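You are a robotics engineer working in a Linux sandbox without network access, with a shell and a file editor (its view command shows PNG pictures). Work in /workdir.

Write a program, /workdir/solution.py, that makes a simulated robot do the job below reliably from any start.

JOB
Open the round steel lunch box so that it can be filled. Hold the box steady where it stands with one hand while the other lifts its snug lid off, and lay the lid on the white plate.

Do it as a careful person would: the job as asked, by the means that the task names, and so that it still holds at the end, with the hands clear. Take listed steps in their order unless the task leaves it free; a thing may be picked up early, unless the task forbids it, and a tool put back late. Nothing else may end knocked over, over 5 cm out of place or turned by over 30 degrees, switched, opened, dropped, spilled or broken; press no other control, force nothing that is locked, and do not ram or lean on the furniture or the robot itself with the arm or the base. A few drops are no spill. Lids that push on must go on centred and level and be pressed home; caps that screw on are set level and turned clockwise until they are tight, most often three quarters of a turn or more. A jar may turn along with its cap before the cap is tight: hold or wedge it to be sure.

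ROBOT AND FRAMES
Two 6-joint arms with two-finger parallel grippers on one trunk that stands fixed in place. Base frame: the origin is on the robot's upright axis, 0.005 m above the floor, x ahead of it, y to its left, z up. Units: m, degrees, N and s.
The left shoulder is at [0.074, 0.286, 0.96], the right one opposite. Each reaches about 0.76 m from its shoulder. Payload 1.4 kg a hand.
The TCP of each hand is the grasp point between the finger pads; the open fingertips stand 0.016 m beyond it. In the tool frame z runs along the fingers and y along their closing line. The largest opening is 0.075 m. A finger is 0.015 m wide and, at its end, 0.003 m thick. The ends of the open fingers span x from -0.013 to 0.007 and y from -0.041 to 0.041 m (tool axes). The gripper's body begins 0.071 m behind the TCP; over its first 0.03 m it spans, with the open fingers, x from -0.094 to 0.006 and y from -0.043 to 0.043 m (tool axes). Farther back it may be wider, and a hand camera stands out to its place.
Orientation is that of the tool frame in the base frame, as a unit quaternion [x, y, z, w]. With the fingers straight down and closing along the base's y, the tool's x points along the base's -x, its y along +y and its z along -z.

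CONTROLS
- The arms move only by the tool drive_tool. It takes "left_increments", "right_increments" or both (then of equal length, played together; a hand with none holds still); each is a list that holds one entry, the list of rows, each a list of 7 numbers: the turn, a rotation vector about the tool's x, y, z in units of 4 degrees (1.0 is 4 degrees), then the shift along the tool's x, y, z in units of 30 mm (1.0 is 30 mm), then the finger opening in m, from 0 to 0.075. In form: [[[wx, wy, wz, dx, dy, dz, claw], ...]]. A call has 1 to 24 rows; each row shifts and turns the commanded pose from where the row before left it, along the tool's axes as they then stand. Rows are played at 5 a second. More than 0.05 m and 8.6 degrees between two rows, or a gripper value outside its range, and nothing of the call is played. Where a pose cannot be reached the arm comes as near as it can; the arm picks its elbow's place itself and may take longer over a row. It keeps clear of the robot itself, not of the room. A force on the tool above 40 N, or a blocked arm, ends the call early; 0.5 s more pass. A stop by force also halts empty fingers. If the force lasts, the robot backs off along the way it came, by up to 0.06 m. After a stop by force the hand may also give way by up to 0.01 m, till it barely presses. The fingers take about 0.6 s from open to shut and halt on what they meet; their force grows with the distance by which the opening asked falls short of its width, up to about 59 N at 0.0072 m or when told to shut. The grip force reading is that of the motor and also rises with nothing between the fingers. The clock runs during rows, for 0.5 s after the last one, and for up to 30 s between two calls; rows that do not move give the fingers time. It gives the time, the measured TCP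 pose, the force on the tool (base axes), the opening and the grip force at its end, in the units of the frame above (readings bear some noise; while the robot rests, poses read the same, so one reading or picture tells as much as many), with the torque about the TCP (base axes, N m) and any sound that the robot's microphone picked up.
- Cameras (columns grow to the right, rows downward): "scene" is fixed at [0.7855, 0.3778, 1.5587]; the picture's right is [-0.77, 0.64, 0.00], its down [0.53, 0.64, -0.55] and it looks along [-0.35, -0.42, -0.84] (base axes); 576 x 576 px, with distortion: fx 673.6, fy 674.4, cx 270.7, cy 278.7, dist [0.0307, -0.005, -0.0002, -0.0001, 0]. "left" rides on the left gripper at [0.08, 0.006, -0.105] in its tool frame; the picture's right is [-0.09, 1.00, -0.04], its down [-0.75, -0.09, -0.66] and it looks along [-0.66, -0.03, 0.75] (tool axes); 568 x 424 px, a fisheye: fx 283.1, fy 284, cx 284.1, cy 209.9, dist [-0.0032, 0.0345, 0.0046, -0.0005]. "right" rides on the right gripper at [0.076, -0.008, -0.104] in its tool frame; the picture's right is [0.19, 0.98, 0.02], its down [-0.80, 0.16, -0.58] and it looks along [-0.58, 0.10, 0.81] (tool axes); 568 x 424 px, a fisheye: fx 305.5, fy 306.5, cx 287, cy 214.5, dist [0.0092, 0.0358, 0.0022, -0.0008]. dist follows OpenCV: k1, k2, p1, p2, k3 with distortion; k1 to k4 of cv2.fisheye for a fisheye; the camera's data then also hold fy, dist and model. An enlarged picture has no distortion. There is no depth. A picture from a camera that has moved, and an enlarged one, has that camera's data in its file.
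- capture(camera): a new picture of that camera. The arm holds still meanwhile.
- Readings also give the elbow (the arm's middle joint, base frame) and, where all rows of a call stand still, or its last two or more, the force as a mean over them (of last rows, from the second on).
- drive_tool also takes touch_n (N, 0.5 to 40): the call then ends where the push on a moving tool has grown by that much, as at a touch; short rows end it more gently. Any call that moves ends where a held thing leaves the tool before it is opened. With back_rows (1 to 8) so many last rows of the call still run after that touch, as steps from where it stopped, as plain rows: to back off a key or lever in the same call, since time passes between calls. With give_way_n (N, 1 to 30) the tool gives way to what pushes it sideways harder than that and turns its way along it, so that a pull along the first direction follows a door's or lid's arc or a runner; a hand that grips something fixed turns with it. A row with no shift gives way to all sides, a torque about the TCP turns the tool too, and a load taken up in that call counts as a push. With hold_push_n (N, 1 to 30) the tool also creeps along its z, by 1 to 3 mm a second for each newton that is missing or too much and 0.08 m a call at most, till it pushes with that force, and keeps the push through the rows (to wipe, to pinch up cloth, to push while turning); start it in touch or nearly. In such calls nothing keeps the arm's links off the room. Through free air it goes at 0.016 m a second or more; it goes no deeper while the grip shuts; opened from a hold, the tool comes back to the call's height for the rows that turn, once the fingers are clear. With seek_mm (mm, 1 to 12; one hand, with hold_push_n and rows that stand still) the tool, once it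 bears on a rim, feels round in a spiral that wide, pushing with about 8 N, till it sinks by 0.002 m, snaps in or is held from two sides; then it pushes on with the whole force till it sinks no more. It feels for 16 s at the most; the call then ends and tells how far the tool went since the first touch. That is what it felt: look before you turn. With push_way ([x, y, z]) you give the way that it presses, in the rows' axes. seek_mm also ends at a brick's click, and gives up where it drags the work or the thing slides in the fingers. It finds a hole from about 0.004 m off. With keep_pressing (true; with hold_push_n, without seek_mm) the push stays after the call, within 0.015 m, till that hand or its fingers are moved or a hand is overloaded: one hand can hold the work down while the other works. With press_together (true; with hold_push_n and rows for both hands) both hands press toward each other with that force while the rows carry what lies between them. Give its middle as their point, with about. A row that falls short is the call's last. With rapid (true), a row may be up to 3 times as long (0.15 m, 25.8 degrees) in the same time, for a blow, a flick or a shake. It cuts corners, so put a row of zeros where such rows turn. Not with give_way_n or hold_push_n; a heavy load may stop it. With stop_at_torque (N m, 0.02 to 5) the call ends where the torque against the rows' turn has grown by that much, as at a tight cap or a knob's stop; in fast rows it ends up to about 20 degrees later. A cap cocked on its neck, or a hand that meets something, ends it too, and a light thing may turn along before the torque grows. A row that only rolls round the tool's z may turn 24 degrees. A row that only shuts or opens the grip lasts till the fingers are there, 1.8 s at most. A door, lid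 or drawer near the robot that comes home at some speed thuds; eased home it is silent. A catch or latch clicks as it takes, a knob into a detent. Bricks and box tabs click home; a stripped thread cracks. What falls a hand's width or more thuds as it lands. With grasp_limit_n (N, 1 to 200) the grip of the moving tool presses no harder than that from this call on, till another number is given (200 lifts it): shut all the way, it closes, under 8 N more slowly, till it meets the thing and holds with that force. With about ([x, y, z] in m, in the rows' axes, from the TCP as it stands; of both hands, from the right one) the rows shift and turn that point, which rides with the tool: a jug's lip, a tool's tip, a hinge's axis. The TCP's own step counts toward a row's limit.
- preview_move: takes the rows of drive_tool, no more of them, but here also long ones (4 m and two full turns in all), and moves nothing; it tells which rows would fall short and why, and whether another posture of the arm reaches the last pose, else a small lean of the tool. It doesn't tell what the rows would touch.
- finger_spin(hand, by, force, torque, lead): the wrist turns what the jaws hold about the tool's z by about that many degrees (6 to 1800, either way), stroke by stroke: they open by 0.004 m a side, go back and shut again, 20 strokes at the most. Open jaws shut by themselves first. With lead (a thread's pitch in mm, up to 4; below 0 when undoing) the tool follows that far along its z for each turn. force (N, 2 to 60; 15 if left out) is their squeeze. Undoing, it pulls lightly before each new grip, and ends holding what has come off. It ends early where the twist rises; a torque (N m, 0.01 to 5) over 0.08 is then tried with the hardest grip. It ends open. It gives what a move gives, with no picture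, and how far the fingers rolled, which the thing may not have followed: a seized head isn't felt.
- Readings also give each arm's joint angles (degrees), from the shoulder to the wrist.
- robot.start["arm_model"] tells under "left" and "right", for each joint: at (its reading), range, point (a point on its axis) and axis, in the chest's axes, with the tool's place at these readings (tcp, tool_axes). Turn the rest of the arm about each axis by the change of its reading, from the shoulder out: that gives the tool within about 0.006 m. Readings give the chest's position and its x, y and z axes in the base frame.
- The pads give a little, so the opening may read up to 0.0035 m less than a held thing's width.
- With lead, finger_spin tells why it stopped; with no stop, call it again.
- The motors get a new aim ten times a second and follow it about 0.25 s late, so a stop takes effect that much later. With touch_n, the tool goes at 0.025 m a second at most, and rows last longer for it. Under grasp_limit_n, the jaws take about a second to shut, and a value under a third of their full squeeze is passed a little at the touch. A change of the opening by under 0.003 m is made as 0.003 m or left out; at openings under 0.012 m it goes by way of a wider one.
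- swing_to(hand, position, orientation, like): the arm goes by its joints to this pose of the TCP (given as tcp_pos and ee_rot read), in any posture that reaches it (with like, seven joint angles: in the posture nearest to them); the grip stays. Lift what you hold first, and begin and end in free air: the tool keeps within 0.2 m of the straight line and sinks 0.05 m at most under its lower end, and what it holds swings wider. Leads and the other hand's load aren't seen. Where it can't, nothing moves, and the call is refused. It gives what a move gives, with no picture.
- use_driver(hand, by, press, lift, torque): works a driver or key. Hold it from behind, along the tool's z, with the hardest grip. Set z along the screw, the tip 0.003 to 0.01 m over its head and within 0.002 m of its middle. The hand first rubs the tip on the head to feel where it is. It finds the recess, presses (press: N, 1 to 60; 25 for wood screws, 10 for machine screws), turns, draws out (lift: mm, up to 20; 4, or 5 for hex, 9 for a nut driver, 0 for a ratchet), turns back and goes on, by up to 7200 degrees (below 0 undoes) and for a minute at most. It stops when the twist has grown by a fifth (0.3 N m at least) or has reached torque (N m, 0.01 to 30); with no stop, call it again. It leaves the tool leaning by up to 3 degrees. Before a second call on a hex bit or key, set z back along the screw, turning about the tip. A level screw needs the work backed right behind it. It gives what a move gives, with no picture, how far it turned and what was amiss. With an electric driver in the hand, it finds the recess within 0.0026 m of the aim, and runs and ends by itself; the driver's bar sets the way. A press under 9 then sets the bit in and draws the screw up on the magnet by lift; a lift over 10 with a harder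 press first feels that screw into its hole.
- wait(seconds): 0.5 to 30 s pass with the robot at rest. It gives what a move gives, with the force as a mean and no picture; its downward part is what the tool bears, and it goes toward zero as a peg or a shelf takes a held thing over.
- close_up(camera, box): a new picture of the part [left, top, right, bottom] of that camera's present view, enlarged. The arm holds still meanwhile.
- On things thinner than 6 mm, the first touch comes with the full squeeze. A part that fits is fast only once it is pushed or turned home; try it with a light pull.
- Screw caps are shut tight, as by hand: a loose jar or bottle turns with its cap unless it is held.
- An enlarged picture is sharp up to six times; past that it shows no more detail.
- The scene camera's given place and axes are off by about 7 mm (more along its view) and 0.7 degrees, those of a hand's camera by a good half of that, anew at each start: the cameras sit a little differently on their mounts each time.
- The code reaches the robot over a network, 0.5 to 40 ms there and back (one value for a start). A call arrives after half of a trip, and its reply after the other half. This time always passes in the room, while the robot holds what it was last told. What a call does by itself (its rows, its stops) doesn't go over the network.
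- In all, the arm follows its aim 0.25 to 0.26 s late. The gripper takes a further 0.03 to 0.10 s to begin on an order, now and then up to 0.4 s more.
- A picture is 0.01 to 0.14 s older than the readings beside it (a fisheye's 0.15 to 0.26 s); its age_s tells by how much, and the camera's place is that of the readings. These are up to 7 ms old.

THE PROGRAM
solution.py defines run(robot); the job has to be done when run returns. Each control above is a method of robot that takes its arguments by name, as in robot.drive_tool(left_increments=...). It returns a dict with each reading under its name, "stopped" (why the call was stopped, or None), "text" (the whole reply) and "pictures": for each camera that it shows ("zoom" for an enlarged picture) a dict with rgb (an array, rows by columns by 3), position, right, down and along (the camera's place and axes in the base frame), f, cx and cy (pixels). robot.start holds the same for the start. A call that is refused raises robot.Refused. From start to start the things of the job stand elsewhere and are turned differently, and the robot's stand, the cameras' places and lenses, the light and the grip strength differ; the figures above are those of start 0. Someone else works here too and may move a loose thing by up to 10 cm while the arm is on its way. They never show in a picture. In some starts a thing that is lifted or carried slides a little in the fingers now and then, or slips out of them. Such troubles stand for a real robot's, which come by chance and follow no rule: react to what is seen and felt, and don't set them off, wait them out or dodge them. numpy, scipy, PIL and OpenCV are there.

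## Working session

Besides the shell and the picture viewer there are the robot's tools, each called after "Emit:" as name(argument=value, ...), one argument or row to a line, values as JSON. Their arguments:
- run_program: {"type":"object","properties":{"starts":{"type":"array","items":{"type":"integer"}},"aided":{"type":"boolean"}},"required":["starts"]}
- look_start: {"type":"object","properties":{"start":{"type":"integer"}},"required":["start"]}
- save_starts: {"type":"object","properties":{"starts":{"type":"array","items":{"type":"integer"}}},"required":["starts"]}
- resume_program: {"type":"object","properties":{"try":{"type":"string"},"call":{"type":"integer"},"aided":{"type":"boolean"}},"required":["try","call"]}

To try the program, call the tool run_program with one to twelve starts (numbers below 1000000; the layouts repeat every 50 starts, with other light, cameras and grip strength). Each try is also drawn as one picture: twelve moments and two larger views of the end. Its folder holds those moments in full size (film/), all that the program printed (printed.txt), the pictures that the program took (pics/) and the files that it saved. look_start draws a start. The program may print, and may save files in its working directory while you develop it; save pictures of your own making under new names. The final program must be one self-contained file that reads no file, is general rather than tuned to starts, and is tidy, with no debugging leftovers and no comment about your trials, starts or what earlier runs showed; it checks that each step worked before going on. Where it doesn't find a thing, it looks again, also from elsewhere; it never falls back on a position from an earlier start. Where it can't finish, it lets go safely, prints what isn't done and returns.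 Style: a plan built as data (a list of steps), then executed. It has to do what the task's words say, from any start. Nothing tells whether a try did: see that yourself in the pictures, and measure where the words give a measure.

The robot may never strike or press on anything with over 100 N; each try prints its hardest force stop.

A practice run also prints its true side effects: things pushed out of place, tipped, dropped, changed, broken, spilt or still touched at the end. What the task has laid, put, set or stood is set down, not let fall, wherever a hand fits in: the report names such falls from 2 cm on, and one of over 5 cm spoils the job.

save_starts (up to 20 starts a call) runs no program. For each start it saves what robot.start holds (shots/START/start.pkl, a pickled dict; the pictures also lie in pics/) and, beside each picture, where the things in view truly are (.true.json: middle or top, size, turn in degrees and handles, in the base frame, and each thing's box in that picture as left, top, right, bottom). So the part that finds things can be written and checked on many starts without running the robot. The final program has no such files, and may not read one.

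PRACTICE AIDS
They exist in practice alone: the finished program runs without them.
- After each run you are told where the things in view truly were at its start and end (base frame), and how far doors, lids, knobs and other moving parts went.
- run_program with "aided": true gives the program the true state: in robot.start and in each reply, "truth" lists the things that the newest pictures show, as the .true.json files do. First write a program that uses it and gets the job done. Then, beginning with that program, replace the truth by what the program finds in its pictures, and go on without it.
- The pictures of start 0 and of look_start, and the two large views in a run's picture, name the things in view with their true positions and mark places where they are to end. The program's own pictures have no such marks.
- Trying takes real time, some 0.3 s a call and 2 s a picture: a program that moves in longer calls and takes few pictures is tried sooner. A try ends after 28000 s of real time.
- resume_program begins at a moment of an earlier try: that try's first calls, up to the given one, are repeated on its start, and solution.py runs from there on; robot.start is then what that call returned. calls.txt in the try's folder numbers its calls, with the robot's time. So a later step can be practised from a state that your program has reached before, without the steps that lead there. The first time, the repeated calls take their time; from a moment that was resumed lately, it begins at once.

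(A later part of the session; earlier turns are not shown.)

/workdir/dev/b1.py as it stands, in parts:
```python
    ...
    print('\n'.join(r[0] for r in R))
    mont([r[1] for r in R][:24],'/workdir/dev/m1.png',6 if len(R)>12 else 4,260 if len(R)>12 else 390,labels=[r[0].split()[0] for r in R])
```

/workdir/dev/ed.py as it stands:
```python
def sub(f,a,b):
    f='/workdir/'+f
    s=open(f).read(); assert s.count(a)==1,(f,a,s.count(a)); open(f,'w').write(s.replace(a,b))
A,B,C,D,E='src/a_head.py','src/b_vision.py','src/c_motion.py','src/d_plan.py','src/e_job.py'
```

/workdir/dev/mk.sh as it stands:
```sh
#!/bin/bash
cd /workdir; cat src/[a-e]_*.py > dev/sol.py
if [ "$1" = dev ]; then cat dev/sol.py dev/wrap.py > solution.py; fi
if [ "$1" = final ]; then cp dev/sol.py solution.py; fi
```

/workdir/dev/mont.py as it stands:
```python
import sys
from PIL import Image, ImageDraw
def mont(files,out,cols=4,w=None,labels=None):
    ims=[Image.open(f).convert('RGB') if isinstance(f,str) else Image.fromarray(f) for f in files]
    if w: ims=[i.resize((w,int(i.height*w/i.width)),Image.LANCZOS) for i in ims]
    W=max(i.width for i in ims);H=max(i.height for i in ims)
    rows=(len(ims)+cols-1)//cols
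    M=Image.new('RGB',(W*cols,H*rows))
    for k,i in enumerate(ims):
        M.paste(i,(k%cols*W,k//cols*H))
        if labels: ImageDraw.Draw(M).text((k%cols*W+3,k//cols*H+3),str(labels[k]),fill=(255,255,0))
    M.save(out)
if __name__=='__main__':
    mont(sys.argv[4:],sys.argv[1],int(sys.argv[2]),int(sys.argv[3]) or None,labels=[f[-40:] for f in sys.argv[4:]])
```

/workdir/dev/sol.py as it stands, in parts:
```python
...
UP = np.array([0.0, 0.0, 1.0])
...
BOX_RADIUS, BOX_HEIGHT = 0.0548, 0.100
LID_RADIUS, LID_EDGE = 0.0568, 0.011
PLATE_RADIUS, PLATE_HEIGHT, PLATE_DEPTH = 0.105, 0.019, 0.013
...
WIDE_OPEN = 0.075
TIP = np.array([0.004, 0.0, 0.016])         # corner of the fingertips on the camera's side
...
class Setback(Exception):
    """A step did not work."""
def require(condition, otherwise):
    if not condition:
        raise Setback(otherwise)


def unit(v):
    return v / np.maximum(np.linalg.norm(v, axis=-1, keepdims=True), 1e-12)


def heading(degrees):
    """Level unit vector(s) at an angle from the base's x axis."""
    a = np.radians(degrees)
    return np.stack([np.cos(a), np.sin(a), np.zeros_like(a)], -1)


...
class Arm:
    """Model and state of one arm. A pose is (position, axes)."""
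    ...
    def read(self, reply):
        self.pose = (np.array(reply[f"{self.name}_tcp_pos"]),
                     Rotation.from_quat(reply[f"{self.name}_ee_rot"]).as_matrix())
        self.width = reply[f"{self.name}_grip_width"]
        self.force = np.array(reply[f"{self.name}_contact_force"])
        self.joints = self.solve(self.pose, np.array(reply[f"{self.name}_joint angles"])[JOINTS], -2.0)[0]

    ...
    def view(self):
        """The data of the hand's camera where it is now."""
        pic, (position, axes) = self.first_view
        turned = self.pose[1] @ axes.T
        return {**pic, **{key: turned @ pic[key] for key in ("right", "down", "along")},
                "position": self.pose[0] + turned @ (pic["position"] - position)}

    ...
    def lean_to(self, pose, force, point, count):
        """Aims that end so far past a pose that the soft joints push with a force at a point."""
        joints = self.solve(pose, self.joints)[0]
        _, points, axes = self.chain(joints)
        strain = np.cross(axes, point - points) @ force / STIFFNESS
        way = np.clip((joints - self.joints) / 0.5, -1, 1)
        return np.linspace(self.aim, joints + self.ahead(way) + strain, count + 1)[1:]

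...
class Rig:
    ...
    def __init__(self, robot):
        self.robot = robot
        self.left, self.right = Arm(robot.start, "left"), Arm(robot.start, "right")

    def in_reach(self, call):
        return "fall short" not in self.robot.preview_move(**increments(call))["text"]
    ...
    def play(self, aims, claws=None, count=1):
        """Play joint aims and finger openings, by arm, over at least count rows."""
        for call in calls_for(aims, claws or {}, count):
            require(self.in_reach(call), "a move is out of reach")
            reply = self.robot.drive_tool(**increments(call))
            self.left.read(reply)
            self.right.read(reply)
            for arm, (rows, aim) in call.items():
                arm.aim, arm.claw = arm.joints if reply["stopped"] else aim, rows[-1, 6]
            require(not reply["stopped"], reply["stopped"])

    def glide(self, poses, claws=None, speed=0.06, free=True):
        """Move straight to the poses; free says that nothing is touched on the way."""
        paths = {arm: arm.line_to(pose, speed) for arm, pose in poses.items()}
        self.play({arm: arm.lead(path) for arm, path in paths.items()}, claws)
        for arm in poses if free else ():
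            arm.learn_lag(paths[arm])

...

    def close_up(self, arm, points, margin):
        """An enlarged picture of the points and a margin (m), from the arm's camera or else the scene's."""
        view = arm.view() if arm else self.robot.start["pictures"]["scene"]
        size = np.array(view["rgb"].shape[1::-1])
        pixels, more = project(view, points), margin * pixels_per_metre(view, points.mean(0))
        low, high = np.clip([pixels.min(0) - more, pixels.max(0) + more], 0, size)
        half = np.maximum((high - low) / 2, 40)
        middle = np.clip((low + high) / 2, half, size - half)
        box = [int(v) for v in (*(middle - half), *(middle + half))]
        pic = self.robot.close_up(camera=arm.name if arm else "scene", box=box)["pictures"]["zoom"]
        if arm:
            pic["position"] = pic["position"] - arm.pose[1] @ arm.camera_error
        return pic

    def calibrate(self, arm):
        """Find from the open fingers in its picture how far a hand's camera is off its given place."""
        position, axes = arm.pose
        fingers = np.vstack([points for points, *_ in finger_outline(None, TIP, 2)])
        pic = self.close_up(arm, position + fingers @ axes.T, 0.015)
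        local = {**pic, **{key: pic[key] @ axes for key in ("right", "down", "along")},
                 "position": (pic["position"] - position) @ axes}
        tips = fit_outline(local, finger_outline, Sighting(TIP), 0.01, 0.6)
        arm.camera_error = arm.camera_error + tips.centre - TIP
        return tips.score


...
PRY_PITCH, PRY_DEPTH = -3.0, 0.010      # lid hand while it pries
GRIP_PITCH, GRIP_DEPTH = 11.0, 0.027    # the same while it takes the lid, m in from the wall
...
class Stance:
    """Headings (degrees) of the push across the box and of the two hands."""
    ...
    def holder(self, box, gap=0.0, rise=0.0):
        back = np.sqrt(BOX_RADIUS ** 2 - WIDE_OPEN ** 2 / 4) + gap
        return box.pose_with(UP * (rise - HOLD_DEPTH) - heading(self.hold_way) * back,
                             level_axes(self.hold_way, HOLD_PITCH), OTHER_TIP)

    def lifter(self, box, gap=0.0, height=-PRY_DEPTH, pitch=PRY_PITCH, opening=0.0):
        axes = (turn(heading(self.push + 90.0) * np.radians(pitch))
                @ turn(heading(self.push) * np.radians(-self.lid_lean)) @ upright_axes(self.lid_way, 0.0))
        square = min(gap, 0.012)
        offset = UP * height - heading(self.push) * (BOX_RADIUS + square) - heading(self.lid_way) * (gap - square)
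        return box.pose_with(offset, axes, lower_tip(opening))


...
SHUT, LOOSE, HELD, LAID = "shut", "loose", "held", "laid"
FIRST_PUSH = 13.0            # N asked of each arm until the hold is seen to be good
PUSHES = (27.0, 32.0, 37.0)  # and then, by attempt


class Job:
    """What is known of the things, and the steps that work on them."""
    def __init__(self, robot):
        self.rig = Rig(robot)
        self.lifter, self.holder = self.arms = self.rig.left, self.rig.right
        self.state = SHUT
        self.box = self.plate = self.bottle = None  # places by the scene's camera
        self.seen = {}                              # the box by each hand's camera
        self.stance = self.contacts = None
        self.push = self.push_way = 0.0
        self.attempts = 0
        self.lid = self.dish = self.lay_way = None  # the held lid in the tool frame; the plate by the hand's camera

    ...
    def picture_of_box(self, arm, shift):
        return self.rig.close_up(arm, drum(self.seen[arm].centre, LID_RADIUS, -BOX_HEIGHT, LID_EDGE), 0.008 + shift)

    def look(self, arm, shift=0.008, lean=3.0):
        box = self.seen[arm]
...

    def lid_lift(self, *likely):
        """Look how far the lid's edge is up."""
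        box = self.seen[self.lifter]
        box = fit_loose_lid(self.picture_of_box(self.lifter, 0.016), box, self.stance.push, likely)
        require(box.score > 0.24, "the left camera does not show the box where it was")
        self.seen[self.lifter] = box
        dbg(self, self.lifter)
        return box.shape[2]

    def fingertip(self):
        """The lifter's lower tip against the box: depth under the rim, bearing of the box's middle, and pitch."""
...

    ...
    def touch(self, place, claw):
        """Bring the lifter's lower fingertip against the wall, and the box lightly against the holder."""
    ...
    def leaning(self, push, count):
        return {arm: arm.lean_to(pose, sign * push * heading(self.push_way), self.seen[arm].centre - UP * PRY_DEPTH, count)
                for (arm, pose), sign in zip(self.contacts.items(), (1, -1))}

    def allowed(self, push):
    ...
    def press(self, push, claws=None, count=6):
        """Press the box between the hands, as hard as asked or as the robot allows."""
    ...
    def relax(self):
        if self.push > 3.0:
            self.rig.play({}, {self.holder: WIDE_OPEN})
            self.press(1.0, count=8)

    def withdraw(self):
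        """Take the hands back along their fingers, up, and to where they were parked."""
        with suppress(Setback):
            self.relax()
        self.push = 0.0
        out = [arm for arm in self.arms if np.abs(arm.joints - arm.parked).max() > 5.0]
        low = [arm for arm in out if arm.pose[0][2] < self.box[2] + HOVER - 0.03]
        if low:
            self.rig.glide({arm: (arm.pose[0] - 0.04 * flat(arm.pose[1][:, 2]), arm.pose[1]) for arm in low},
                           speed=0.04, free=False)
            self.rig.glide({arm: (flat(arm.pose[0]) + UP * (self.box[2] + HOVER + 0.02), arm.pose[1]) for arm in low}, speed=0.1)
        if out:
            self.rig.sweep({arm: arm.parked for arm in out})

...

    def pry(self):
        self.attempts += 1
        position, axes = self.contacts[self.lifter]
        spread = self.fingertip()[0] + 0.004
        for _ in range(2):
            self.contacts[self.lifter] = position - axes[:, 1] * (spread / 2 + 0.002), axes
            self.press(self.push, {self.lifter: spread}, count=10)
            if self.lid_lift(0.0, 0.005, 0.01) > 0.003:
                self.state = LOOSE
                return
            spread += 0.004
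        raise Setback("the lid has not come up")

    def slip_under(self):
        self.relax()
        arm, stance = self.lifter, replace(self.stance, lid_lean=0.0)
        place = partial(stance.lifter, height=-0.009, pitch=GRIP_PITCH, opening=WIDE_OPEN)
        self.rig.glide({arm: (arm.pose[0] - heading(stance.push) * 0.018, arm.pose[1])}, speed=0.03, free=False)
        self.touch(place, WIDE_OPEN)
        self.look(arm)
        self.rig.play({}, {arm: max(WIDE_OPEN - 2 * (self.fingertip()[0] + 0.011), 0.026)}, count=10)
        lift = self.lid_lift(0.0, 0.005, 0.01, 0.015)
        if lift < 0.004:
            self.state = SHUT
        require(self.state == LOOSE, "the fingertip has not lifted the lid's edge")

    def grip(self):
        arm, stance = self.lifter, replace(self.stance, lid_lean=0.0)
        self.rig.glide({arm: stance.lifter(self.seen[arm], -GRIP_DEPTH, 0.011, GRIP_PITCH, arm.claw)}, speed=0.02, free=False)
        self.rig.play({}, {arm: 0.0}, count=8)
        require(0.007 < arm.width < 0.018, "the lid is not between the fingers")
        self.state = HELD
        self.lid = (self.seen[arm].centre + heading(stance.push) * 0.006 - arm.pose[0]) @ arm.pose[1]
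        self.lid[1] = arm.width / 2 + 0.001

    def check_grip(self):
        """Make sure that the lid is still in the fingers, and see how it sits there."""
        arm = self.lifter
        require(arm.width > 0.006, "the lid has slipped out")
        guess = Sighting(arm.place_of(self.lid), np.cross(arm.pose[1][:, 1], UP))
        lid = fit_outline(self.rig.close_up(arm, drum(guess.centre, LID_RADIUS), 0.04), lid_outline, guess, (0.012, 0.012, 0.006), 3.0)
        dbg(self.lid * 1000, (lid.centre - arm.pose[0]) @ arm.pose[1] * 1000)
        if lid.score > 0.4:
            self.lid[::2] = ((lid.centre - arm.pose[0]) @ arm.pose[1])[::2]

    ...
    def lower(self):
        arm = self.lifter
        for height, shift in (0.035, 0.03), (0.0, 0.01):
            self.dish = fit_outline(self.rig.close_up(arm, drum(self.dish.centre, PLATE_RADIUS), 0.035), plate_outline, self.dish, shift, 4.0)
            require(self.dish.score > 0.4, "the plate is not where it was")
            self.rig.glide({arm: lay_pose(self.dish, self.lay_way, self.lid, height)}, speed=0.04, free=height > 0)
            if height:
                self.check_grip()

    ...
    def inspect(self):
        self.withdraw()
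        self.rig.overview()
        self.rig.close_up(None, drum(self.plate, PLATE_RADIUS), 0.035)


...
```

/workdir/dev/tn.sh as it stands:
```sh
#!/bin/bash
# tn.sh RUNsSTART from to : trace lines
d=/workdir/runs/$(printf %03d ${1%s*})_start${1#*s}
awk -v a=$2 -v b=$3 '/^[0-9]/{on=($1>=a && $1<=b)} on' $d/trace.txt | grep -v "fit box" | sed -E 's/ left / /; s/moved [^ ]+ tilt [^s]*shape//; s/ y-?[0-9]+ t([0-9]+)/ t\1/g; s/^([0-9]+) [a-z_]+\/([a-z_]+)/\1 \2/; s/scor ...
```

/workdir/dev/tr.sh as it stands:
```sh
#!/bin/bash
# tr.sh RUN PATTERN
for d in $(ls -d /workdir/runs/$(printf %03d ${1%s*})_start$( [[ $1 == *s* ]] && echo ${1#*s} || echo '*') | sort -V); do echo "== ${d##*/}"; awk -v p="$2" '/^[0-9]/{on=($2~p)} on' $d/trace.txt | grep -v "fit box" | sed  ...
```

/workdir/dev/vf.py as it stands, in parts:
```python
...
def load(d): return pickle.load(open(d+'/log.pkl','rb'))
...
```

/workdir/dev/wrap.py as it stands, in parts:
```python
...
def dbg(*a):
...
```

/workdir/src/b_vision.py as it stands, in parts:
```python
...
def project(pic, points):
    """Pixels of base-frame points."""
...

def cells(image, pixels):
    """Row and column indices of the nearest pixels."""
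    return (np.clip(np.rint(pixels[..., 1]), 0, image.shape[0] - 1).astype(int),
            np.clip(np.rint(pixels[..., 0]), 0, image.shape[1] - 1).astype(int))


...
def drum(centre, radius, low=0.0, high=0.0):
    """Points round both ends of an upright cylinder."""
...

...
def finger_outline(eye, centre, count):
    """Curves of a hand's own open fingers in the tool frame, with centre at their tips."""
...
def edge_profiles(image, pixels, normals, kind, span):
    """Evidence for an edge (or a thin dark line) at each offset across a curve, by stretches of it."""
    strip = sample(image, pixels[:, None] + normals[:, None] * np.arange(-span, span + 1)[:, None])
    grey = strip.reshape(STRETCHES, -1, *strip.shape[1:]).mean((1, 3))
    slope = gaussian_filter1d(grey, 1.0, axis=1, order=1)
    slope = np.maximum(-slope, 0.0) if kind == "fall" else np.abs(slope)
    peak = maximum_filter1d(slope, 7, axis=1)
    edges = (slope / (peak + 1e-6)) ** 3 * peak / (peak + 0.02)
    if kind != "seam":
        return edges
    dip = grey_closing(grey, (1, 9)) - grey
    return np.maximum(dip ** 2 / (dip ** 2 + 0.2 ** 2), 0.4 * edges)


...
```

```bash
cd /workdir && python3 - <<'X'
import sys;sys.path.insert(0,'/workdir/dev')
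from ed import *
s=open(C).read()
a=s.index("    def close_up(self");b=s.index("        pic = self.robot.close_up(")
s=s[:a]+'''    def close_up(self, arm, points):
        """An enlarged picture that shows the points, from the arm's camera or else the scene's."""
        box = frame_for(arm.view() if arm else self.robot.start["pictures"]["scene"], points)
'''+s[b:]
open(C,'w').write(s)
sub(B,'''def cells(image''','''def frame_for(view, points):
    """The part of a view that, enlarged and without distortion, just holds the points."""
    axes = np.array([view["right"], view["down"], view["along"]])
    rays = unit(points - view["position"]) @ axes.T
    plane = rays[:, :2] / np.maximum(rays[:, 2:], 0.4)
    corners = np.array([(x, y, 1.0) for x, y in product(*np.sort(plane, 0)[[0, -1]].T)])
    size = np.array(view["rgb"].shape[1::-1])
    low, high = np.clip(np.sort(project(view, view["position"] + corners @ axes), 0)[1:3], 0, size)
    half = np.maximum((high - low) / 2, 40)
    middle = np.clip((low + high) / 2, half, size - half)
    return [int(value) for value in (*(middle - half), *(middle + half))]


def cells(image''')
sub(B,"(1, 9)) - grey","(1, 11)) - grey")
sub(C,'''        fingers = np.vstack([points for points, *_ in finger_outline(None, TIP, 2)])
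        pic = self.close_up(arm, position + fingers @ axes.T, 0.015)
''','''        corners = [(x, y, z) for x, z in ((0.015, 0.03), (-0.04, -0.03), (0.005, -0.04)) for y in (-0.062, 0.062)]
        pic = self.close_up(arm, position + np.array(corners) @ axes.T)
''')
sub(E,"drum(self.seen[arm].centre, LID_RADIUS, -BOX_HEIGHT, LID_EDGE), 0.008 + shift)","drum(self.seen[arm].centre, LID_RADIUS + shift, -BOX_HEIGHT, LID_EDGE + shift + 0.005))")
sub(E,"self.picture_of_box(self.lifter, 0.016)","self.picture_of_box(self.lifter, 0.012)")
sub(E,"drum(guess.centre, LID_RADIUS), 0.04)","drum(guess.centre, LID_RADIUS + 0.02, -0.02, 0.03))")
sub(E,"drum(self.dish.centre, PLATE_RADIUS), 0.035)","drum(self.dish.centre, PLATE_RADIUS + shift + 0.01))")
sub(E,"drum(self.plate, PLATE_RADIUS), 0.035)","drum(self.plate, PLATE_RADIUS + 0.035))")
sub(C,'''Arm(robot.start, "right")
''','''Arm(robot.start, "right")
        self.sounds = ""
''')
sub(C,'''            self.right.read(reply)
''','''            self.right.read(reply)
            self.sounds += f" {reply.get('heard') or ''}"
''')
sub(E,'''        return {arm: arm.lean_to(pose, sign * push * heading(self.push_way), self.seen[arm].centre - UP * PRY_DEPTH, count)
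                for (arm, pose), sign in zip(self.contacts.items(), (1, -1))}
''','''        across = push * heading(self.push_way)
        forces = across + UP * self.heave, -across - UP * self.heave * 1.5
        return {arm: arm.lean_to(self.contacts[arm], force, self.seen[arm].centre - UP * PRY_DEPTH, count)
                for arm, force in zip(self.arms, forces)}
''')
sub(E,"self.push = self.push_way = 0.0","self.push = self.push_way = self.heave = 0.0")
sub(E,'''        if self.push > 3.0:
''','''        self.heave = 0.0
        if self.push > 3.0:
''')
s=open(E).read()
a=s.index("    def pry(self");b=s.index("    def grip(self")
s=s[:a]+'''    def pry(self):
        position, axes = self.contacts[self.lifter]
        spread = self.fingertip()[0] + 0.004
        for self.heave in HEAVES:
            self.contacts[self.lifter] = position - axes[:, 1] * (spread / 2 + 0.002), axes
            self.press(PUSHES[min(self.attempts, len(PUSHES) - 1)], {self.lifter: spread}, count=10)
            popped = self.rig.sounds.rfind("pop") > self.rig.sounds.rfind("snap")
            dbg('N %.0f/%.0f' % ((self.holder.force - self.lifter.force) @ heading(self.stance.push) / 2, self.push))
            if self.lid_lift(0.0, 0.005, 0.01) > 0.003 or popped:
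                self.state = LOOSE
                return
            spread += 0.004
        self.attempts += 1
        raise Setback("the lid has not come up")

    def slip_under(self):
        arm, stance = self.lifter, replace(self.stance, lid_lean=0.0)
        self.back_off()
        self.touch(partial(stance.lifter, height=-0.009, pitch=GRIP_PITCH, opening=WIDE_OPEN), WIDE_OPEN)
        self.look(arm)
        self.rig.play({}, {arm: max(WIDE_OPEN - 2 * (self.fingertip()[0] + 0.011), 0.026)}, count=10)
        self.lid_lift(0.0, 0.005, 0.01, 0.015)
        if self.fingertip()[0] > -0.004:
            self.state = SHUT
        require(self.state == LOOSE, "the fingertip has not lifted the lid's edge")

'''+s[b:]
open(E,'w').write(s)
sub(E,'''    def withdraw(self):''','''    def back_off(self):
        """Stop pressing and take the lifter's fingertips clear of box and lid."""
        arm = self.lifter
        self.relax()
        if self.contacts:
            self.contacts, self.push = None, 0.0
            self.rig.glide({arm: (arm.pose[0] - heading(self.stance.push) * 0.018, arm.pose[1])}, speed=0.03, free=False)

    def withdraw(self):''')
sub(E,'''        self.relax()
        stance, seen =''','''        self.back_off()
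        stance, seen =''')
sub(E,'''            self.relax()
        self.push = 0.0
''','''            self.back_off()
''')
sub(E,"# and then, by attempt\n","# and then, by attempt\nHEAVES = (0.5, 2.0, 3.5)\n")
X
bash dev/mk.sh dev
```

```text
(no output)
```

Emit:
run_program(
  starts=[11,61,2,19,12,13,14,15],
  aided=true,
)

```text
start 11: the program ran to its end; ended at 172 s after 280 calls; force stops 0; side effects: tiffin is still touched; picture: runs/033_start11/film.png
truly, at the start (base frame, m): steel lunch box middle [0.717, -0.053, 0.799], turned 0.0 degrees; snack plate middle [0.614, 0.139, 0.759], turned -4.0 degrees
truly, at the end (base frame, m): steel lunch box middle [0.753, -0.052, 0.799], turned 0.0 degrees; snack plate middle [0.614, 0.139, 0.759], turned -4.0 degrees; ketchup bottle middle [0.758, 0.058, 0.829], turned -2.0 degrees; lunch box lid middle [0.753, -0.052, 0.858], turned 0.0 degrees; nozzle cap middle [0.758, 0.058, 0.936], turned -2.0 degrees; jar cap middle [0.824, 0.001, 0.823], turned -122.0 degrees; oregano jar middle [0.824, 0.001, 0.78], turned -122.0 degrees; jar cap middle [0.86, 0.139, 0.823], turned 61.0 degrees; chilli flakes jar middle [0.86, 0.139, 0.78], turned 61.0 degrees; fork middle [0.92, 0.057, 0.833], turned 149.0 degrees; spoon middle [0.944, 0.015, 0.833], turned -90.0 degrees; cutlery holder middle [0.944, 0.042, 0.807], turned 10.0 degrees; spoon middle [0.968, 0.056, 0.833], turned 30.0 degrees; fan of folded napkins middle [1.026, 0.094, 0.81], turned 91.0 degrees; fan of folded napkins middle [1.042, 0.048, 0.815], turned 91.0 degrees; napkin holder middle [1.034, 0.071, 0.79], turned 91.0 degrees
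Could not pry the lid loose: the lid has not come up
Could not pry the lid loose: the lid has not come up
Could not pry the lid loose: the lid has not come up
  [stop] 232 pry/press stopped in row 10 (left hand): the arm was blocked (arm near the other arm); the commanded
Could not pry the lid loose: stopped in row 10 (left hand): the arm was blocked (arm near the other arm); the commanded pose is now the measured one
Could not hold the box: the left hand does not get to its place by the box

start 61: the program ran to its end; ended at 206 s after 328 calls; force stops 0; side effects: tiffin is still touched; tiffin/cap is still touched; picture: runs/033_start61/film.png
truly, at the start (base frame, m): steel lunch box middle [0.717, -0.053, 0.799], turned 0.0 degrees; snack plate middle [0.614, 0.139, 0.759], turned -4.0 degrees
truly, at the end (base frame, m): steel lunch box middle [0.705, -0.04, 0.8], turned -1.0 degrees; snack plate middle [0.614, 0.139, 0.759], turned -4.0 degrees; lunch box lid middle [0.705, -0.04, 0.858], turned -1.0 degrees; ketchup bottle middle [0.758, 0.058, 0.829], turned -2.0 degrees; nozzle cap middle [0.758, 0.058, 0.936], turned -2.0 degrees; jar cap middle [0.824, 0.001, 0.823], turned -122.0 degrees; oregano jar middle [0.824, 0.001, 0.78], turned -122.0 degrees; jar cap middle [0.86, 0.139, 0.823], turned 61.0 degrees; chilli flakes jar middle [0.86, 0.139, 0.78], turned 61.0 degrees; fork middle [0.92, 0.057, 0.833], turned 149.0 degrees; spoon middle [0.944, 0.015, 0.833], turned -90.0 degrees; cutlery holder middle [0.944, 0.042, 0.807], turned 10.0 degrees; spoon middle [0.968, 0.056, 0.833], turned 30.0 degrees; fan of folded napkins middle [1.026, 0.094, 0.81], turned 91.0 degrees; napkin holder middle [1.034, 0.071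, 0.79], turned 91.0 degrees; fan of folded napkins middle [1.042, 0.048, 0.815], turned 91.0 degrees
Could not pry the lid loose: the lid has not come up
Could not hold the box: the fingertips do not bear well on the box
Could not pry the lid loose: the lid has not come up
Could not pry the lid loose: the lid has not come up
Could not pry the lid loose: the lid has not come up

start 2: the program ran to its end; ended at 85 s after 104 calls; force stops 0; side effects: none; picture: runs/033_start2/film.png
truly, at the start (base frame, m): steel lunch box middle [0.672, 0.019, 0.786], turned -105.0 degrees; snack plate middle [0.542, 0.228, 0.746], turned 4.0 degrees; lunch box lid middle [0.672, 0.019, 0.844], turned -105.0 degrees
truly, at the end (base frame, m): steel lunch box middle [0.67, 0.019, 0.786], turned -106.0 degrees; snack plate middle [0.542, 0.228, 0.746], turned 4.0 degrees; lunch box lid middle [0.543, 0.229, 0.747], turned -84.0 degrees

start 19: the program ran to its end; ended at 87 s after 106 calls; force stops 0; side effects: none; picture: runs/033_start19/film.png
truly, at the start (base frame, m): steel lunch box middle [0.656, -0.114, 0.795], turned 134.0 degrees; snack plate middle [0.575, 0.103, 0.754], turned -6.0 degrees; lunch box lid middle [0.656, -0.114, 0.853], turned 134.0 degrees
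truly, at the end (base frame, m): steel lunch box middle [0.657, -0.111, 0.795], turned 133.0 degrees; snack plate middle [0.575, 0.103, 0.754], turned -6.0 degrees; lunch box lid middle [0.575, 0.102, 0.756], turned 166.0 degrees

start 12: the program ran to its end; ended at 70 s after 95 calls; force stops 0; side effects: tiffin is still touched; tiffin/cap is still touched; picture: runs/033_start12/film.png
truly, at the start (base frame, m): steel lunch box middle [0.566, -0.014, 0.79], turned -98.0 degrees; snack plate middle [0.559, 0.218, 0.749], turned 0.0 degrees; lunch box lid middle [0.566, -0.014, 0.848], turned -98.0 degrees
truly, at the end (base frame, m): steel lunch box middle [0.569, -0.014, 0.79], turned -99.0 degrees; snack plate middle [0.559, 0.218, 0.749], turned 0.0 degrees; lunch box lid middle [0.552, 0.213, 0.79], turned -65.0 degrees; ketchup bottle middle [0.765, 0.097, 0.82], turned -28.0 degrees; nozzle cap middle [0.765, 0.097, 0.927], turned -28.0 degrees; jar cap middle [0.828, 0.141, 0.814], turned 109.0 degrees; chilli flakes jar middle [0.828, 0.141, 0.771], turned 109.0 degrees; jar cap middle [0.89, 0.0, 0.814], turned -174.0 degrees; oregano jar middle [0.89, 0.0, 0.771], turned -174.0 degrees; spoon middle [0.95, 0.081, 0.824], turned -118.0 degrees; fork middle [0.949, 0.129, 0.824], turned 121.0 degrees; cutlery holder middle [0.963, 0.105, 0.798], turned -18.0 degrees
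Could not lower the lid on to the plate: the plate is not where it was

start 13: the program ran to its end; ended at 71 s after 94 calls; force stops 0; side effects: tiffin is still touched; tiffin/cap is still touched; picture: runs/033_start13/film.png
truly, at the start (base frame, m): steel lunch box middle [0.622, -0.061, 0.8], turned -135.0 degrees; snack plate middle [0.528, 0.182, 0.76], turned 3.0 degrees; lunch box lid middle [0.622, -0.061, 0.859], turned -135.0 degrees
truly, at the end (base frame, m): steel lunch box middle [0.622, -0.061, 0.8], turned -135.0 degrees; snack plate middle [0.528, 0.182, 0.76], turned 3.0 degrees; lunch box lid middle [0.53, 0.182, 0.811], turned -120.0 degrees; ketchup bottle middle [0.741, 0.068, 0.83], turned -46.0 degrees; nozzle cap middle [0.741, 0.068, 0.937], turned -46.0 degrees; jar cap middle [0.803, 0.112, 0.824], turned 109.0 degrees; jar cap middle [0.874, 0.033, 0.824], turned -127.0 degrees; chilli flakes jar middle [0.803, 0.112, 0.781], turned 109.0 degrees; oregano jar middle [0.874, 0.033, 0.781], turned -127.0 degrees; spoon middle [0.943, 0.079, 0.834], turned -85.0 degrees; fork middle [0.915, 0.118, 0.834], turned 154.0 degrees; cutlery holder middle [0.941, 0.106, 0.808], turned 15.0 degrees; spoon middle [0.963, 0.122, 0.834], turned 35.0 degrees; fan of folded napkins middle [1.02, 0.076, 0.811], turned 93.0 degrees; fan of folded napkins middle [1.038, 0.031, 0.816], turned 93.0 degrees; napkin holder middle [1.029, 0.053, 0.791], turned 93.0 degrees
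Could not lower the lid on to the plate: the plate is not where it was

start 14: the program ran to its end; ended at 87 s after 109 calls; force stops 0; side effects: none; picture: runs/033_start14/film.png
truly, at the start (base frame, m): steel lunch box middle [0.58, -0.152, 0.804], turned 103.0 degrees; snack plate middle [0.563, 0.105, 0.763], turned -7.0 degrees; lunch box lid middle [0.58, -0.152, 0.862], turned 103.0 degrees
truly, at the end (base frame, m): steel lunch box middle [0.578, -0.15, 0.804], turned 105.0 degrees; snack plate middle [0.563, 0.105, 0.763], turned -7.0 degrees; lunch box lid middle [0.562, 0.105, 0.765], turned 139.0 degrees

start 15: the program ran to its end; ended at 88 s after 108 calls; force stops 0; side effects: none; picture: runs/033_start15/film.png
truly, at the start (base frame, m): steel lunch box middle [0.61, -0.019, 0.788], turned -18.0 degrees; snack plate middle [0.558, 0.171, 0.747], turned 1.0 degrees; lunch box lid middle [0.61, -0.019, 0.846], turned -18.0 degrees
truly, at the end (base frame, m): steel lunch box middle [0.607, -0.017, 0.788], turned -21.0 degrees; snack plate middle [0.558, 0.171, 0.747], turned 1.0 degrees; lunch box lid middle [0.555, 0.168, 0.749], turned 8.0 degrees
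```

```bash
cd /workdir && python3 dev/sm.py 33 | sed -E 's/lift [-0-9]+,[-0-9]+,/l/g; s/ 0\.[0-9]+ z/ z/g'; grep -h heard runs/033*/texts.txt | tr '\n' ' '; dev/tn.sh 33s11 205 240 R; python3 dev/vf.py 4 390 33s12:lower#0,lower#1,lower#2 33s13:lower#2 33s11:pry#0,pry#2 33s61:pry#0,pry#2
```

```text
2: -80/-60/0/70 H z-12.1 a-81 p-3.5 N11/13 H z-12.5 a-82 p-3.6 N23/27 N23/27 l8 z-12.4 | S r56 z-9.1 l18 z8.8 GRIP12.0 L0.53(-4,2,-1) P0.73 L0.61(-0,-0,-2) P0.50 min 0.45
11: -70/-40/0/65 H z-5.8 a-85 p-1.4 N10/13 H z-13.2 a-85 p-0.8 N13/19 H z-10.7 a-88 p-2.8 N16/19 N16/19 l-0 z-16.7 N11/17 l-0 z-20.3 N14/17 l-0 z-23.8 H z-8.3 a-78 p-1.0 N12/13 H z-8.9 a-85 p-0.9 N14/17 H z-6.9 a-80 p-2.4 N17/17 N11/17 l-0 z-13.3 N14/19 l-0 z-17.1 N18/18 l-1 z-21.8 H z-7.2 a-84 p-2.5 N12/13 H z-10.5 a-85 p-2.9 N16/19 N14/19 l-0 z-16.6 N14/18 l-0 z-20.3 N13/18 l0 z-23.9 H z-10.8 a-83 p-2.6 N11/13 H z-13.8 a-82 p-2.7 N16/19 min 0.36
12: -95/-75/0/85 H z-11.3 a-96 p-3.7 N11/13 H z-11.2 a-97 p-4.0 N24/27 H z-11.4 a-96 p-3.3 N24/27 N22/27 l-1 z-11.7 | S r56 z-7.1 l12 z10.1 L0.47(-2,7,-4) P0.45 L0.53(3,-1,-5) P0.38 min 0.39
13: -90/-70/0/85 H z-10.9 a-91 p-3.5 N10/13 H z-11.2 a-92 p-3.6 N23/27 N20/27 l6 z-11.7 | S r55 z-8.0 l7 z7.8 L0.56(-1,2,-3) P0.69 L0.59(1,-1,-4) P0.39 min 0.39
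14: -95/-75/0/85 H z-12.3 a-95 p-3.2 N12/13 H z-12.6 a-96 p-3.4 N22/27 N20/27 l6 z-12.9 | S r55 z-7.6 l16 z8.8 L0.60(-1,2,-3) P0.69 L0.62(3,-2,-3) P0.47 min 0.43
15: -90/-70/0/85 H z-12.0 a-94 p-3.0 N11/13 H z-12.2 a-94 p-2.8 N22/27 N22/27 l-1 z-15.3 | S r57 z-8.8 l10 z10.1 L0.55(-1,3,-2) P0.65 L0.53(-1,0,-2) P0.41 min 0.46
19: -80/-60/0/75 H z-12.8 a-83 p-2.9 N10/13 H z-12.7 a-85 p-2.5 N24/27 N19/27 l6 z-12.3 | S r58 z-7.1 l15 z6.5 L0.49(-3,1,-3) P0.53 L0.61(-1,0,-3) P0.44 min 0.42
61: -75/-45/0/65 H z-9.4 a-83 p-1.1 N12/13 H z-10.0 a-83 p-0.7 N15/19 H z-8.0 a-85 p-3.1 N17/19 N12/19 l-0 z-13.8 N15/19 l-0 z-17.9 N15/19 l-0 z-22.0 H z-9.9 a-74 p-1.8 N14/13 H z-10.6 a-91 p-1.9 N18/23 H z-3.3 a-92 p-3.2 N12/13 H z-5.9 a-86 p-0.8 N12/13 H z-10.9 a-89 p-0.5 N15/19 H z-11.3 a-89 p-2.5 N18/19 N15/19 l-0 z-17.6 N15/19 l-0 z-21.5 N15/19 l-0 z-24.6 H z-10.1 a-82 p-2.2 N11/13 H z-11.1 a-84 p-1.8 N16/19 H z-6.0 a-87 p-2.8 N18/19 N14/19 l-0 z-11.5 N14/19 l-0 z-16.5 N17/19 l-0 z-19.8 H z-10.0 a-87 p-3.5 N10/13 H z-13.6 a-88 p-3.2 N15/19 N14/19 l-0 z-19.8 N13/19 l-0 z-23.7 N14/18 l-0 z-27.4 min 0.44
#57 heard: pop #50 heard: pop #48 heard: pop #48 heard: pop #48 heard: pop #44 heard: pop 206 home_in L 680,26,857 F 1,-0,-0 w0.0 g39 | R 678,-88,839 F -7,-1,2 w74.9 g0 
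207 look PIC 41 box 702,-45,799 t0 lid 702,-45,858 t0 | s0.45 r61 z4.0 a-78 p-1.1
209 home_in L 679,28,841 F -2,0,3 w0.0 g39 | R 678,-88,839 F -8,-2,1 w74.9 g0 
210 look PIC 42 box 702,-45,799 t0 lid 702,-45,858 t0 | s0.46 r63 z-10.7 a-75 p-2.6
212 press L 675,20,840 F 3,0,-4 w0.0 g40 | R 678,-87,837 F 9,-0,-1 w74.9 g0 
214 press L 677,17,842 F 0,10,-3 w0.0 g39 | R 671,-79,837 F 9,-10,-1 w74.9 g1 
215 look PIC 43 box 695,-44,800 t0 lid 695,-44,858 t0 | s0.49 r56 z-10.8 a-83 p-2.6 | N 11/13
223 press L 674,14,840 F 1,16,-1 w0.0 g39 | R 670,-75,836 F -7,-17,1 w75.2 g0 
225 hold L 675,15,840 F 1,16,-1 w0.0 g40 | R 671,-75,837 F 8,-16,0 w73.0 g9 
226 look PIC 44 box 696,-43,800 t0 lid 696,-43,858 t0 | s0.52 r56 z-13.8 a-82 p-2.7 | N 16/19
232 press L 682,25,840 F -1,1,0 w17.9 g0 | R 673,-82,832 F -0,-1,1 w71.1 g0 stopped in row 10 (left hand): the arm was blocked (arm near the other arm); the commanded pose is now the measured one
234 relax L 682,25,840 F -1,1,0 w17.9 g0 | R 673,-82,832 F 0,-1,0 w74.9 g0 
236 press L 671,19,843 F 0,1,-4 w17.5 g0 | R 677,-83,846 F -2,-2,2 w74.9 g0 
238 back_off L 659,28,844 F 9,-2,-8 w17.9 g0 | R 676,-82,847 F -1,-1,1 w74.9 g0 
240 close_in L 638,31,866 F 8,-1,-7 w0.0 g36 | R 658,-114,858 F 7,0,-1 w74.9 g0 
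```

View /workdir/dev/m1.png

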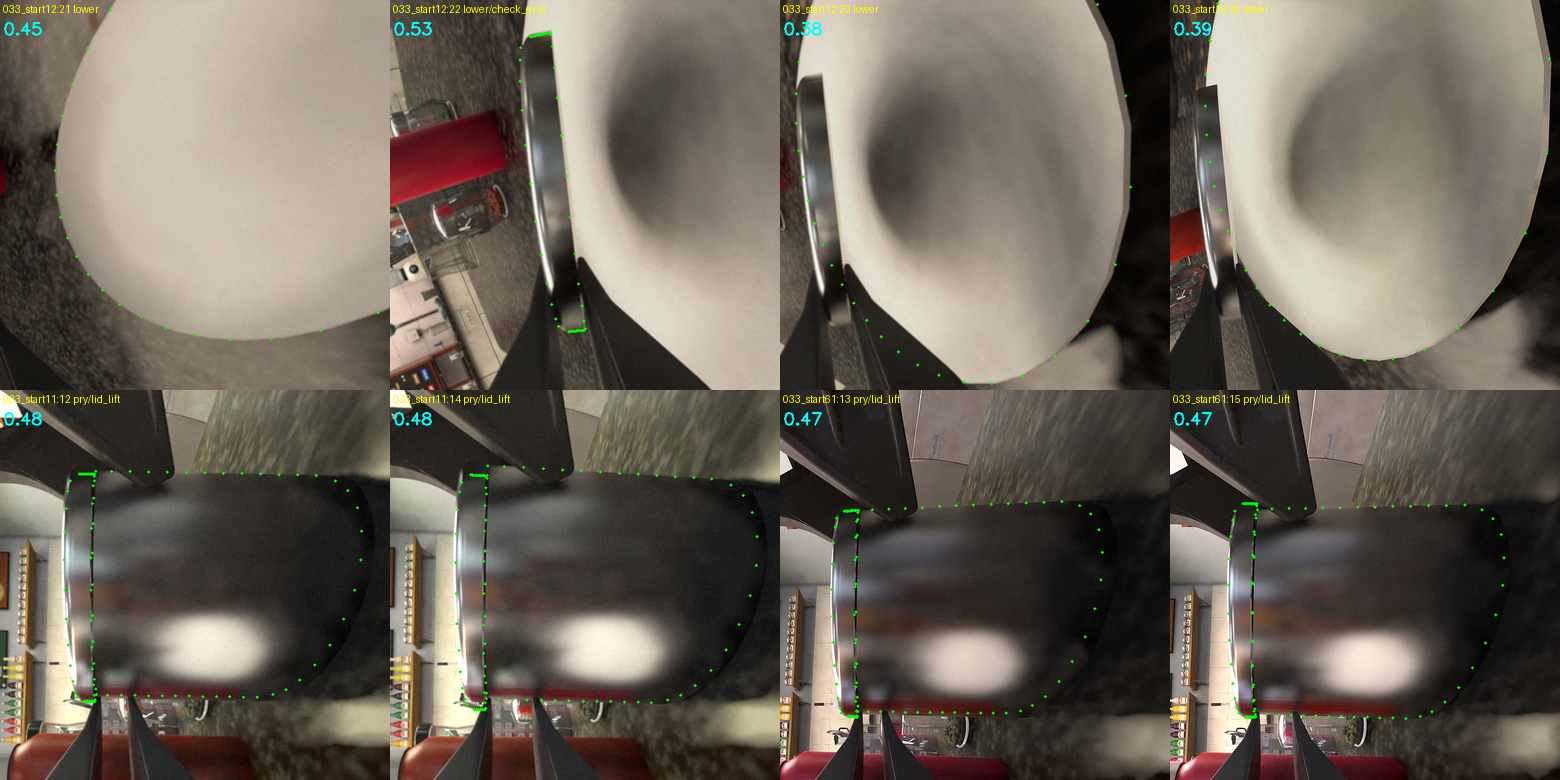

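```bash
cd /workdir && python3 - <<'X'
import sys;sys.path.insert(0,'/workdir/dev')
from ed import *
sub(E,"self.dish.score > 0.4","self.dish.score > 0.3")
sub(E,"-across - UP * self.heave * 1.5","-across")
X
cat > dev/x3.py <<'E'

def _run(robot):
    import os
    k=int(abs(robot.start['pictures']['scene']['f'])*10)
    print(os.getcwd(),k)
    job = Job(robot)
    st=EXP.get(k,Stance(-65.,-48.,0.,65.))
    globals()['choose_stance']=lambda *a:(st,0)
    for step in (job.survey, job.hover, job.close_in, job.hold, job.pry): step()
    job.withdraw();job.rig.close_up(None,drum(job.box,.02))
E
python3 - <<'E'
import pickle,os
for s in (11,61,111):
    f=f'/workdir/shots/{s}/start.pkl'
    if os.path.exists(f): print(s,int(abs(pickle.load(open(f,'rb'))['pictures']['scene']['f'])*10))
E
```

```text
11 8008
61 7120
111 6641
```

```bash
cd /workdir && bash dev/mk.sh dev; cat dev/x3.py >> solution.py; echo 'EXP={8008:Stance(-65.,-48.,0.,65.),7120:Stance(-70.,-53.,0.,65.),6641:Stance(-60.,-45.,0.,65.)}' >> solution.py
```

```text
(no output)
```

Emit:
run_program(
  starts=[11,61,111],
  aided=true,
)

```text
start 11: the program ran to its end; ended at 46 s after 75 calls; force stops 0; side effects: tiffin is still touched; tiffin/cap is still touched; picture: runs/034_start11/film.png
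truly, at the start (base frame, m): steel lunch box middle [0.717, -0.053, 0.799], turned 0.0 degrees; snack plate middle [0.614, 0.139, 0.759], turned -4.0 degrees
truly, at the end (base frame, m): steel lunch box middle [0.718, -0.052, 0.803], turned -1.0 degrees; snack plate middle [0.614, 0.139, 0.759], turned -4.0 degrees; lunch box lid middle [0.719, -0.056, 0.861], turned 0.0 degrees; ketchup bottle middle [0.758, 0.058, 0.829], turned -2.0 degrees; nozzle cap middle [0.758, 0.058, 0.936], turned -2.0 degrees; jar cap middle [0.824, 0.001, 0.823], turned -122.0 degrees; oregano jar middle [0.824, 0.001, 0.78], turned -122.0 degrees; jar cap middle [0.86, 0.139, 0.823], turned 61.0 degrees; chilli flakes jar middle [0.86, 0.139, 0.78], turned 61.0 degrees; fork middle [0.92, 0.057, 0.833], turned 149.0 degrees; spoon middle [0.944, 0.015, 0.833], turned -90.0 degrees; cutlery holder middle [0.944, 0.042, 0.807], turned 10.0 degrees; spoon middle [0.968, 0.056, 0.833], turned 30.0 degrees; fan of folded napkins middle [1.026, 0.094, 0.81], turned 91.0 degrees; napkin holder middle [1.034, 0.071, 0.79], turned 91.0 degrees; fan of folded napkins middle [1.042, 0.048, 0.815], turned 91.0 degrees
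/workdir/runs/034_start11 8008
FAILURE the lid has not come up

start 61: the program ran to its end; ended at 53 s after 68 calls; force stops 0; side effects: none; picture: runs/034_start61/film.png
truly, at the start (base frame, m): steel lunch box middle [0.717, -0.053, 0.799], turned 0.0 degrees; snack plate middle [0.614, 0.139, 0.759], turned -4.0 degrees
truly, at the end (base frame, m): steel lunch box middle [0.717, -0.051, 0.799], turned -4.0 degrees; snack plate middle [0.614, 0.139, 0.759], turned -4.0 degrees
/workdir/runs/034_start61 7120

start 111: the program ran to its end; ended at 31 s after 46 calls; force stops 0; side effects: none; picture: runs/034_start111/film.png
truly, at the start (base frame, m): steel lunch box middle [0.717, -0.053, 0.799], turned 0.0 degrees; snack plate middle [0.614, 0.139, 0.759], turned -4.0 degrees; lunch box lid middle [0.717, -0.053, 0.858], turned 0.0 degrees
truly, at the end (base frame, m): steel lunch box middle [0.724, -0.075, 0.799], turned -12.0 degrees; snack plate middle [0.614, 0.139, 0.759], turned -4.0 degrees; lunch box lid middle [0.724, -0.075, 0.858], turned -12.0 degrees; ketchup bottle middle [0.758, 0.058, 0.829], turned -2.0 degrees; nozzle cap middle [0.758, 0.058, 0.936], turned -2.0 degrees; oregano jar middle [0.824, 0.001, 0.78], turned -122.0 degrees; jar cap middle [0.86, 0.139, 0.823], turned 61.0 degrees; chilli flakes jar middle [0.86, 0.139, 0.78], turned 61.0 degrees; fork middle [0.92, 0.057, 0.833], turned 149.0 degrees; spoon middle [0.944, 0.015, 0.833], turned -90.0 degrees; cutlery holder middle [0.944, 0.042, 0.807], turned 10.0 degrees; spoon middle [0.968, 0.056, 0.833], turned 30.0 degrees; fan of folded napkins middle [1.026, 0.094, 0.81], turned 91.0 degrees; fan of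 folded napkins middle [1.042, 0.048, 0.815], turned 91.0 degrees; napkin holder middle [1.034, 0.071, 0.79], turned 91.0 degrees; water carafe middle [1.119, 0.073, 0.867], turned 175.0 degrees
/workdir/runs/034_start111 6641
FAILURE the left camera does not show the box where it was
```

```bash
cd /workdir && cat > dev/s.sh <<'E'
#!/bin/bash
python3 /workdir/dev/sm.py "$@" | sed -E 's/lift [-0-9]+,[-0-9]+,/l/g; s/ 0\.[0-9]+ z/ z/g; s/\([-0-9,]+\)//g; s/0\.([0-9][0-9])/.\1/g'
E
chmod +x dev/s.sh; dev/s.sh 34; grep heard runs/034*/texts.txt; dev/tr.sh 34 'hold|touch/press' | cut -c1-130 | grep -v '^ *N'
```

```text
11: -65/-48/0/65 H z-11.8 a-69 p-4.0 N14/13 H z-11.4 a-69 p-4.2 N16/23 H z-11.7 a-69 p-4.8 N16/23 H z-11.4 a-68 p-3.0 N15/23 N17/23 l0 z-16.8 N14/23 l0 z-20.8 N14/22 l-0 z-23.4 min .36
61: -70/-53/0/65 H z-11.3 a-74 p-1.4 N11/13 H z-11.3 a-75 p-1.3 N19/21 H z-11.5 a-75 p-2.6 N20/21 N14/21 l-0 z-11.8 min .44
111: -60/-45/0/65 H z-14.9 a-59 p-2.1 N10/13 H z-15.5 a-69 p-2.6 N18/25 N-1/27 l6 .15 min .41
runs/034_start61/texts.txt:#52 heard: pop
== 034_start11
30 touch/press t26 L 689,12,840 F 0,2,1 w0.0 g39 | R 693,-95,839 F 3,-1,0 w74.9 g0 
32 hold/press t28 L 688,8,841 F -11,12,3 w0.0 g39 | R 690,-88,838 F 9,-9,0 w74.9 g1 
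33 check_hold/look PIC 10 left box 717,-53,799 y-1 t0 lid 717,-53,858 y-1 t0
      s0.53 r57 z-11.8 a-69 p-4.0
43 hold/press t30 L 686,4,843 F 6,15,-7 w0.0 g39 | R 687,-82,839 F -9,-20,2 w74.9 g0 
45 hold t32 L 686,4,842 F -1,17,-3 w0.0 g39 | R 688,-83,839 F -4,-19,1 w73.3 g6 
46 check_hold/look PIC 11 left box 717,-53,799 y-2 t0 lid 717,-53,858 y-2 t0
      s0.54 r57 z-11.4 a-69 p-4.2
50 hold/press t34 L 686,4,843 F 3,17,-5 w0.0 g40 | R 688,-83,839 F -2,-20,1 w73.3 g6 
51 check_hold/look PIC 12 left box 716,-53,799 y-2 t0 lid 716,-53,858 y-2 t0
      s0.49 r56 z-11.7 a-69 p-4.8
55 hold/press t36 L 686,4,844 F 1,17,-4 w0.0 g39 | R 690,-82,838 F -6,-20,0 w73.3 g7 
56 check_hold/look PIC 13 left box 717,-54,799 y0 t0 lid 717,-54,858 y0 t0
      s0.46 r57 z-11.4 a-68 p-3.0
== 034_start61
27 touch/press t24 L 694,15,841 F -6,4,1 w0.0 g37 | R 694,-92,837 F 12,-0,-2 w75.0 g0 
29 hold/press t26 L 691,11,842 F -3,11,-1 w0.0 g36 | R 690,-86,837 F -2,-12,1 w75.0 g0 
30 check_hold/look PIC 9 left box 716,-53,799 y-1 t0 lid 716,-53,858 y-1 t0
      s0.49 r57 z-11.3 a-74 p-1.4
39 hold/press t29 L 689,7,842 F -5,17,1 w0.0 g37 | R 690,-82,838 F 17,-15,-1 w75.0 g0 
41 hold t30 L 691,8,842 F -4,18,-0 w0.0 g37 | R 690,-82,838 F 6,-18,-1 w72.9 g10 
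42 check_hold/look PIC 10 left box 717,-53,800 y-2 t0 lid 717,-53,858 y-2 t0
      s0.48 r56 z-11.3 a-75 p-1.3
46 hold/press t32 L 692,8,842 F -10,20,3 w0.0 g37 | R 690,-82,837 F 7,-18,0 w72.9 g10 
47 check_hold/look PIC 11 left box 718,-53,800 y-2 t0 lid 718,-53,858 y-2 t0
      s0.50 r56 z-11.5 a-75 p-2.6
== 034_start111
23 touch/press t22 L 680,6,838 F 1,0,-2 w0.0 g39 | R 695,-93,837 F 16,0,-2 w75.0 g0 
25 hold/press t24 L 678,3,839 F -0,8,-3 w0.0 g39 | R 691,-87,837 F 10,-9,-0 w75.0 g0 
26 check_hold/look PIC 9 left box 716,-52,799 y-1 t0 lid 716,-52,858 y-1 t0
      s0.52 r56 z-14.9 a-59 p-2.1
37 hold/press t27 L 688,7,840 F -9,16,-1 w0.0 g39 | R 687,-78,837 F -6,-20,2 w75.0 g0 
39 hold t27 L 697,16,840 F -10,18,1 w0.0 g39 | R 682,-73,835 F 0,-18,3 w73.0 g5 
40 check_hold/look PIC 10 left box 724,-41,799 y-19 t0 lid 724,-41,858 y-19 t0
      s0.50 r57 z-15.5 a-69 p-2.6
```

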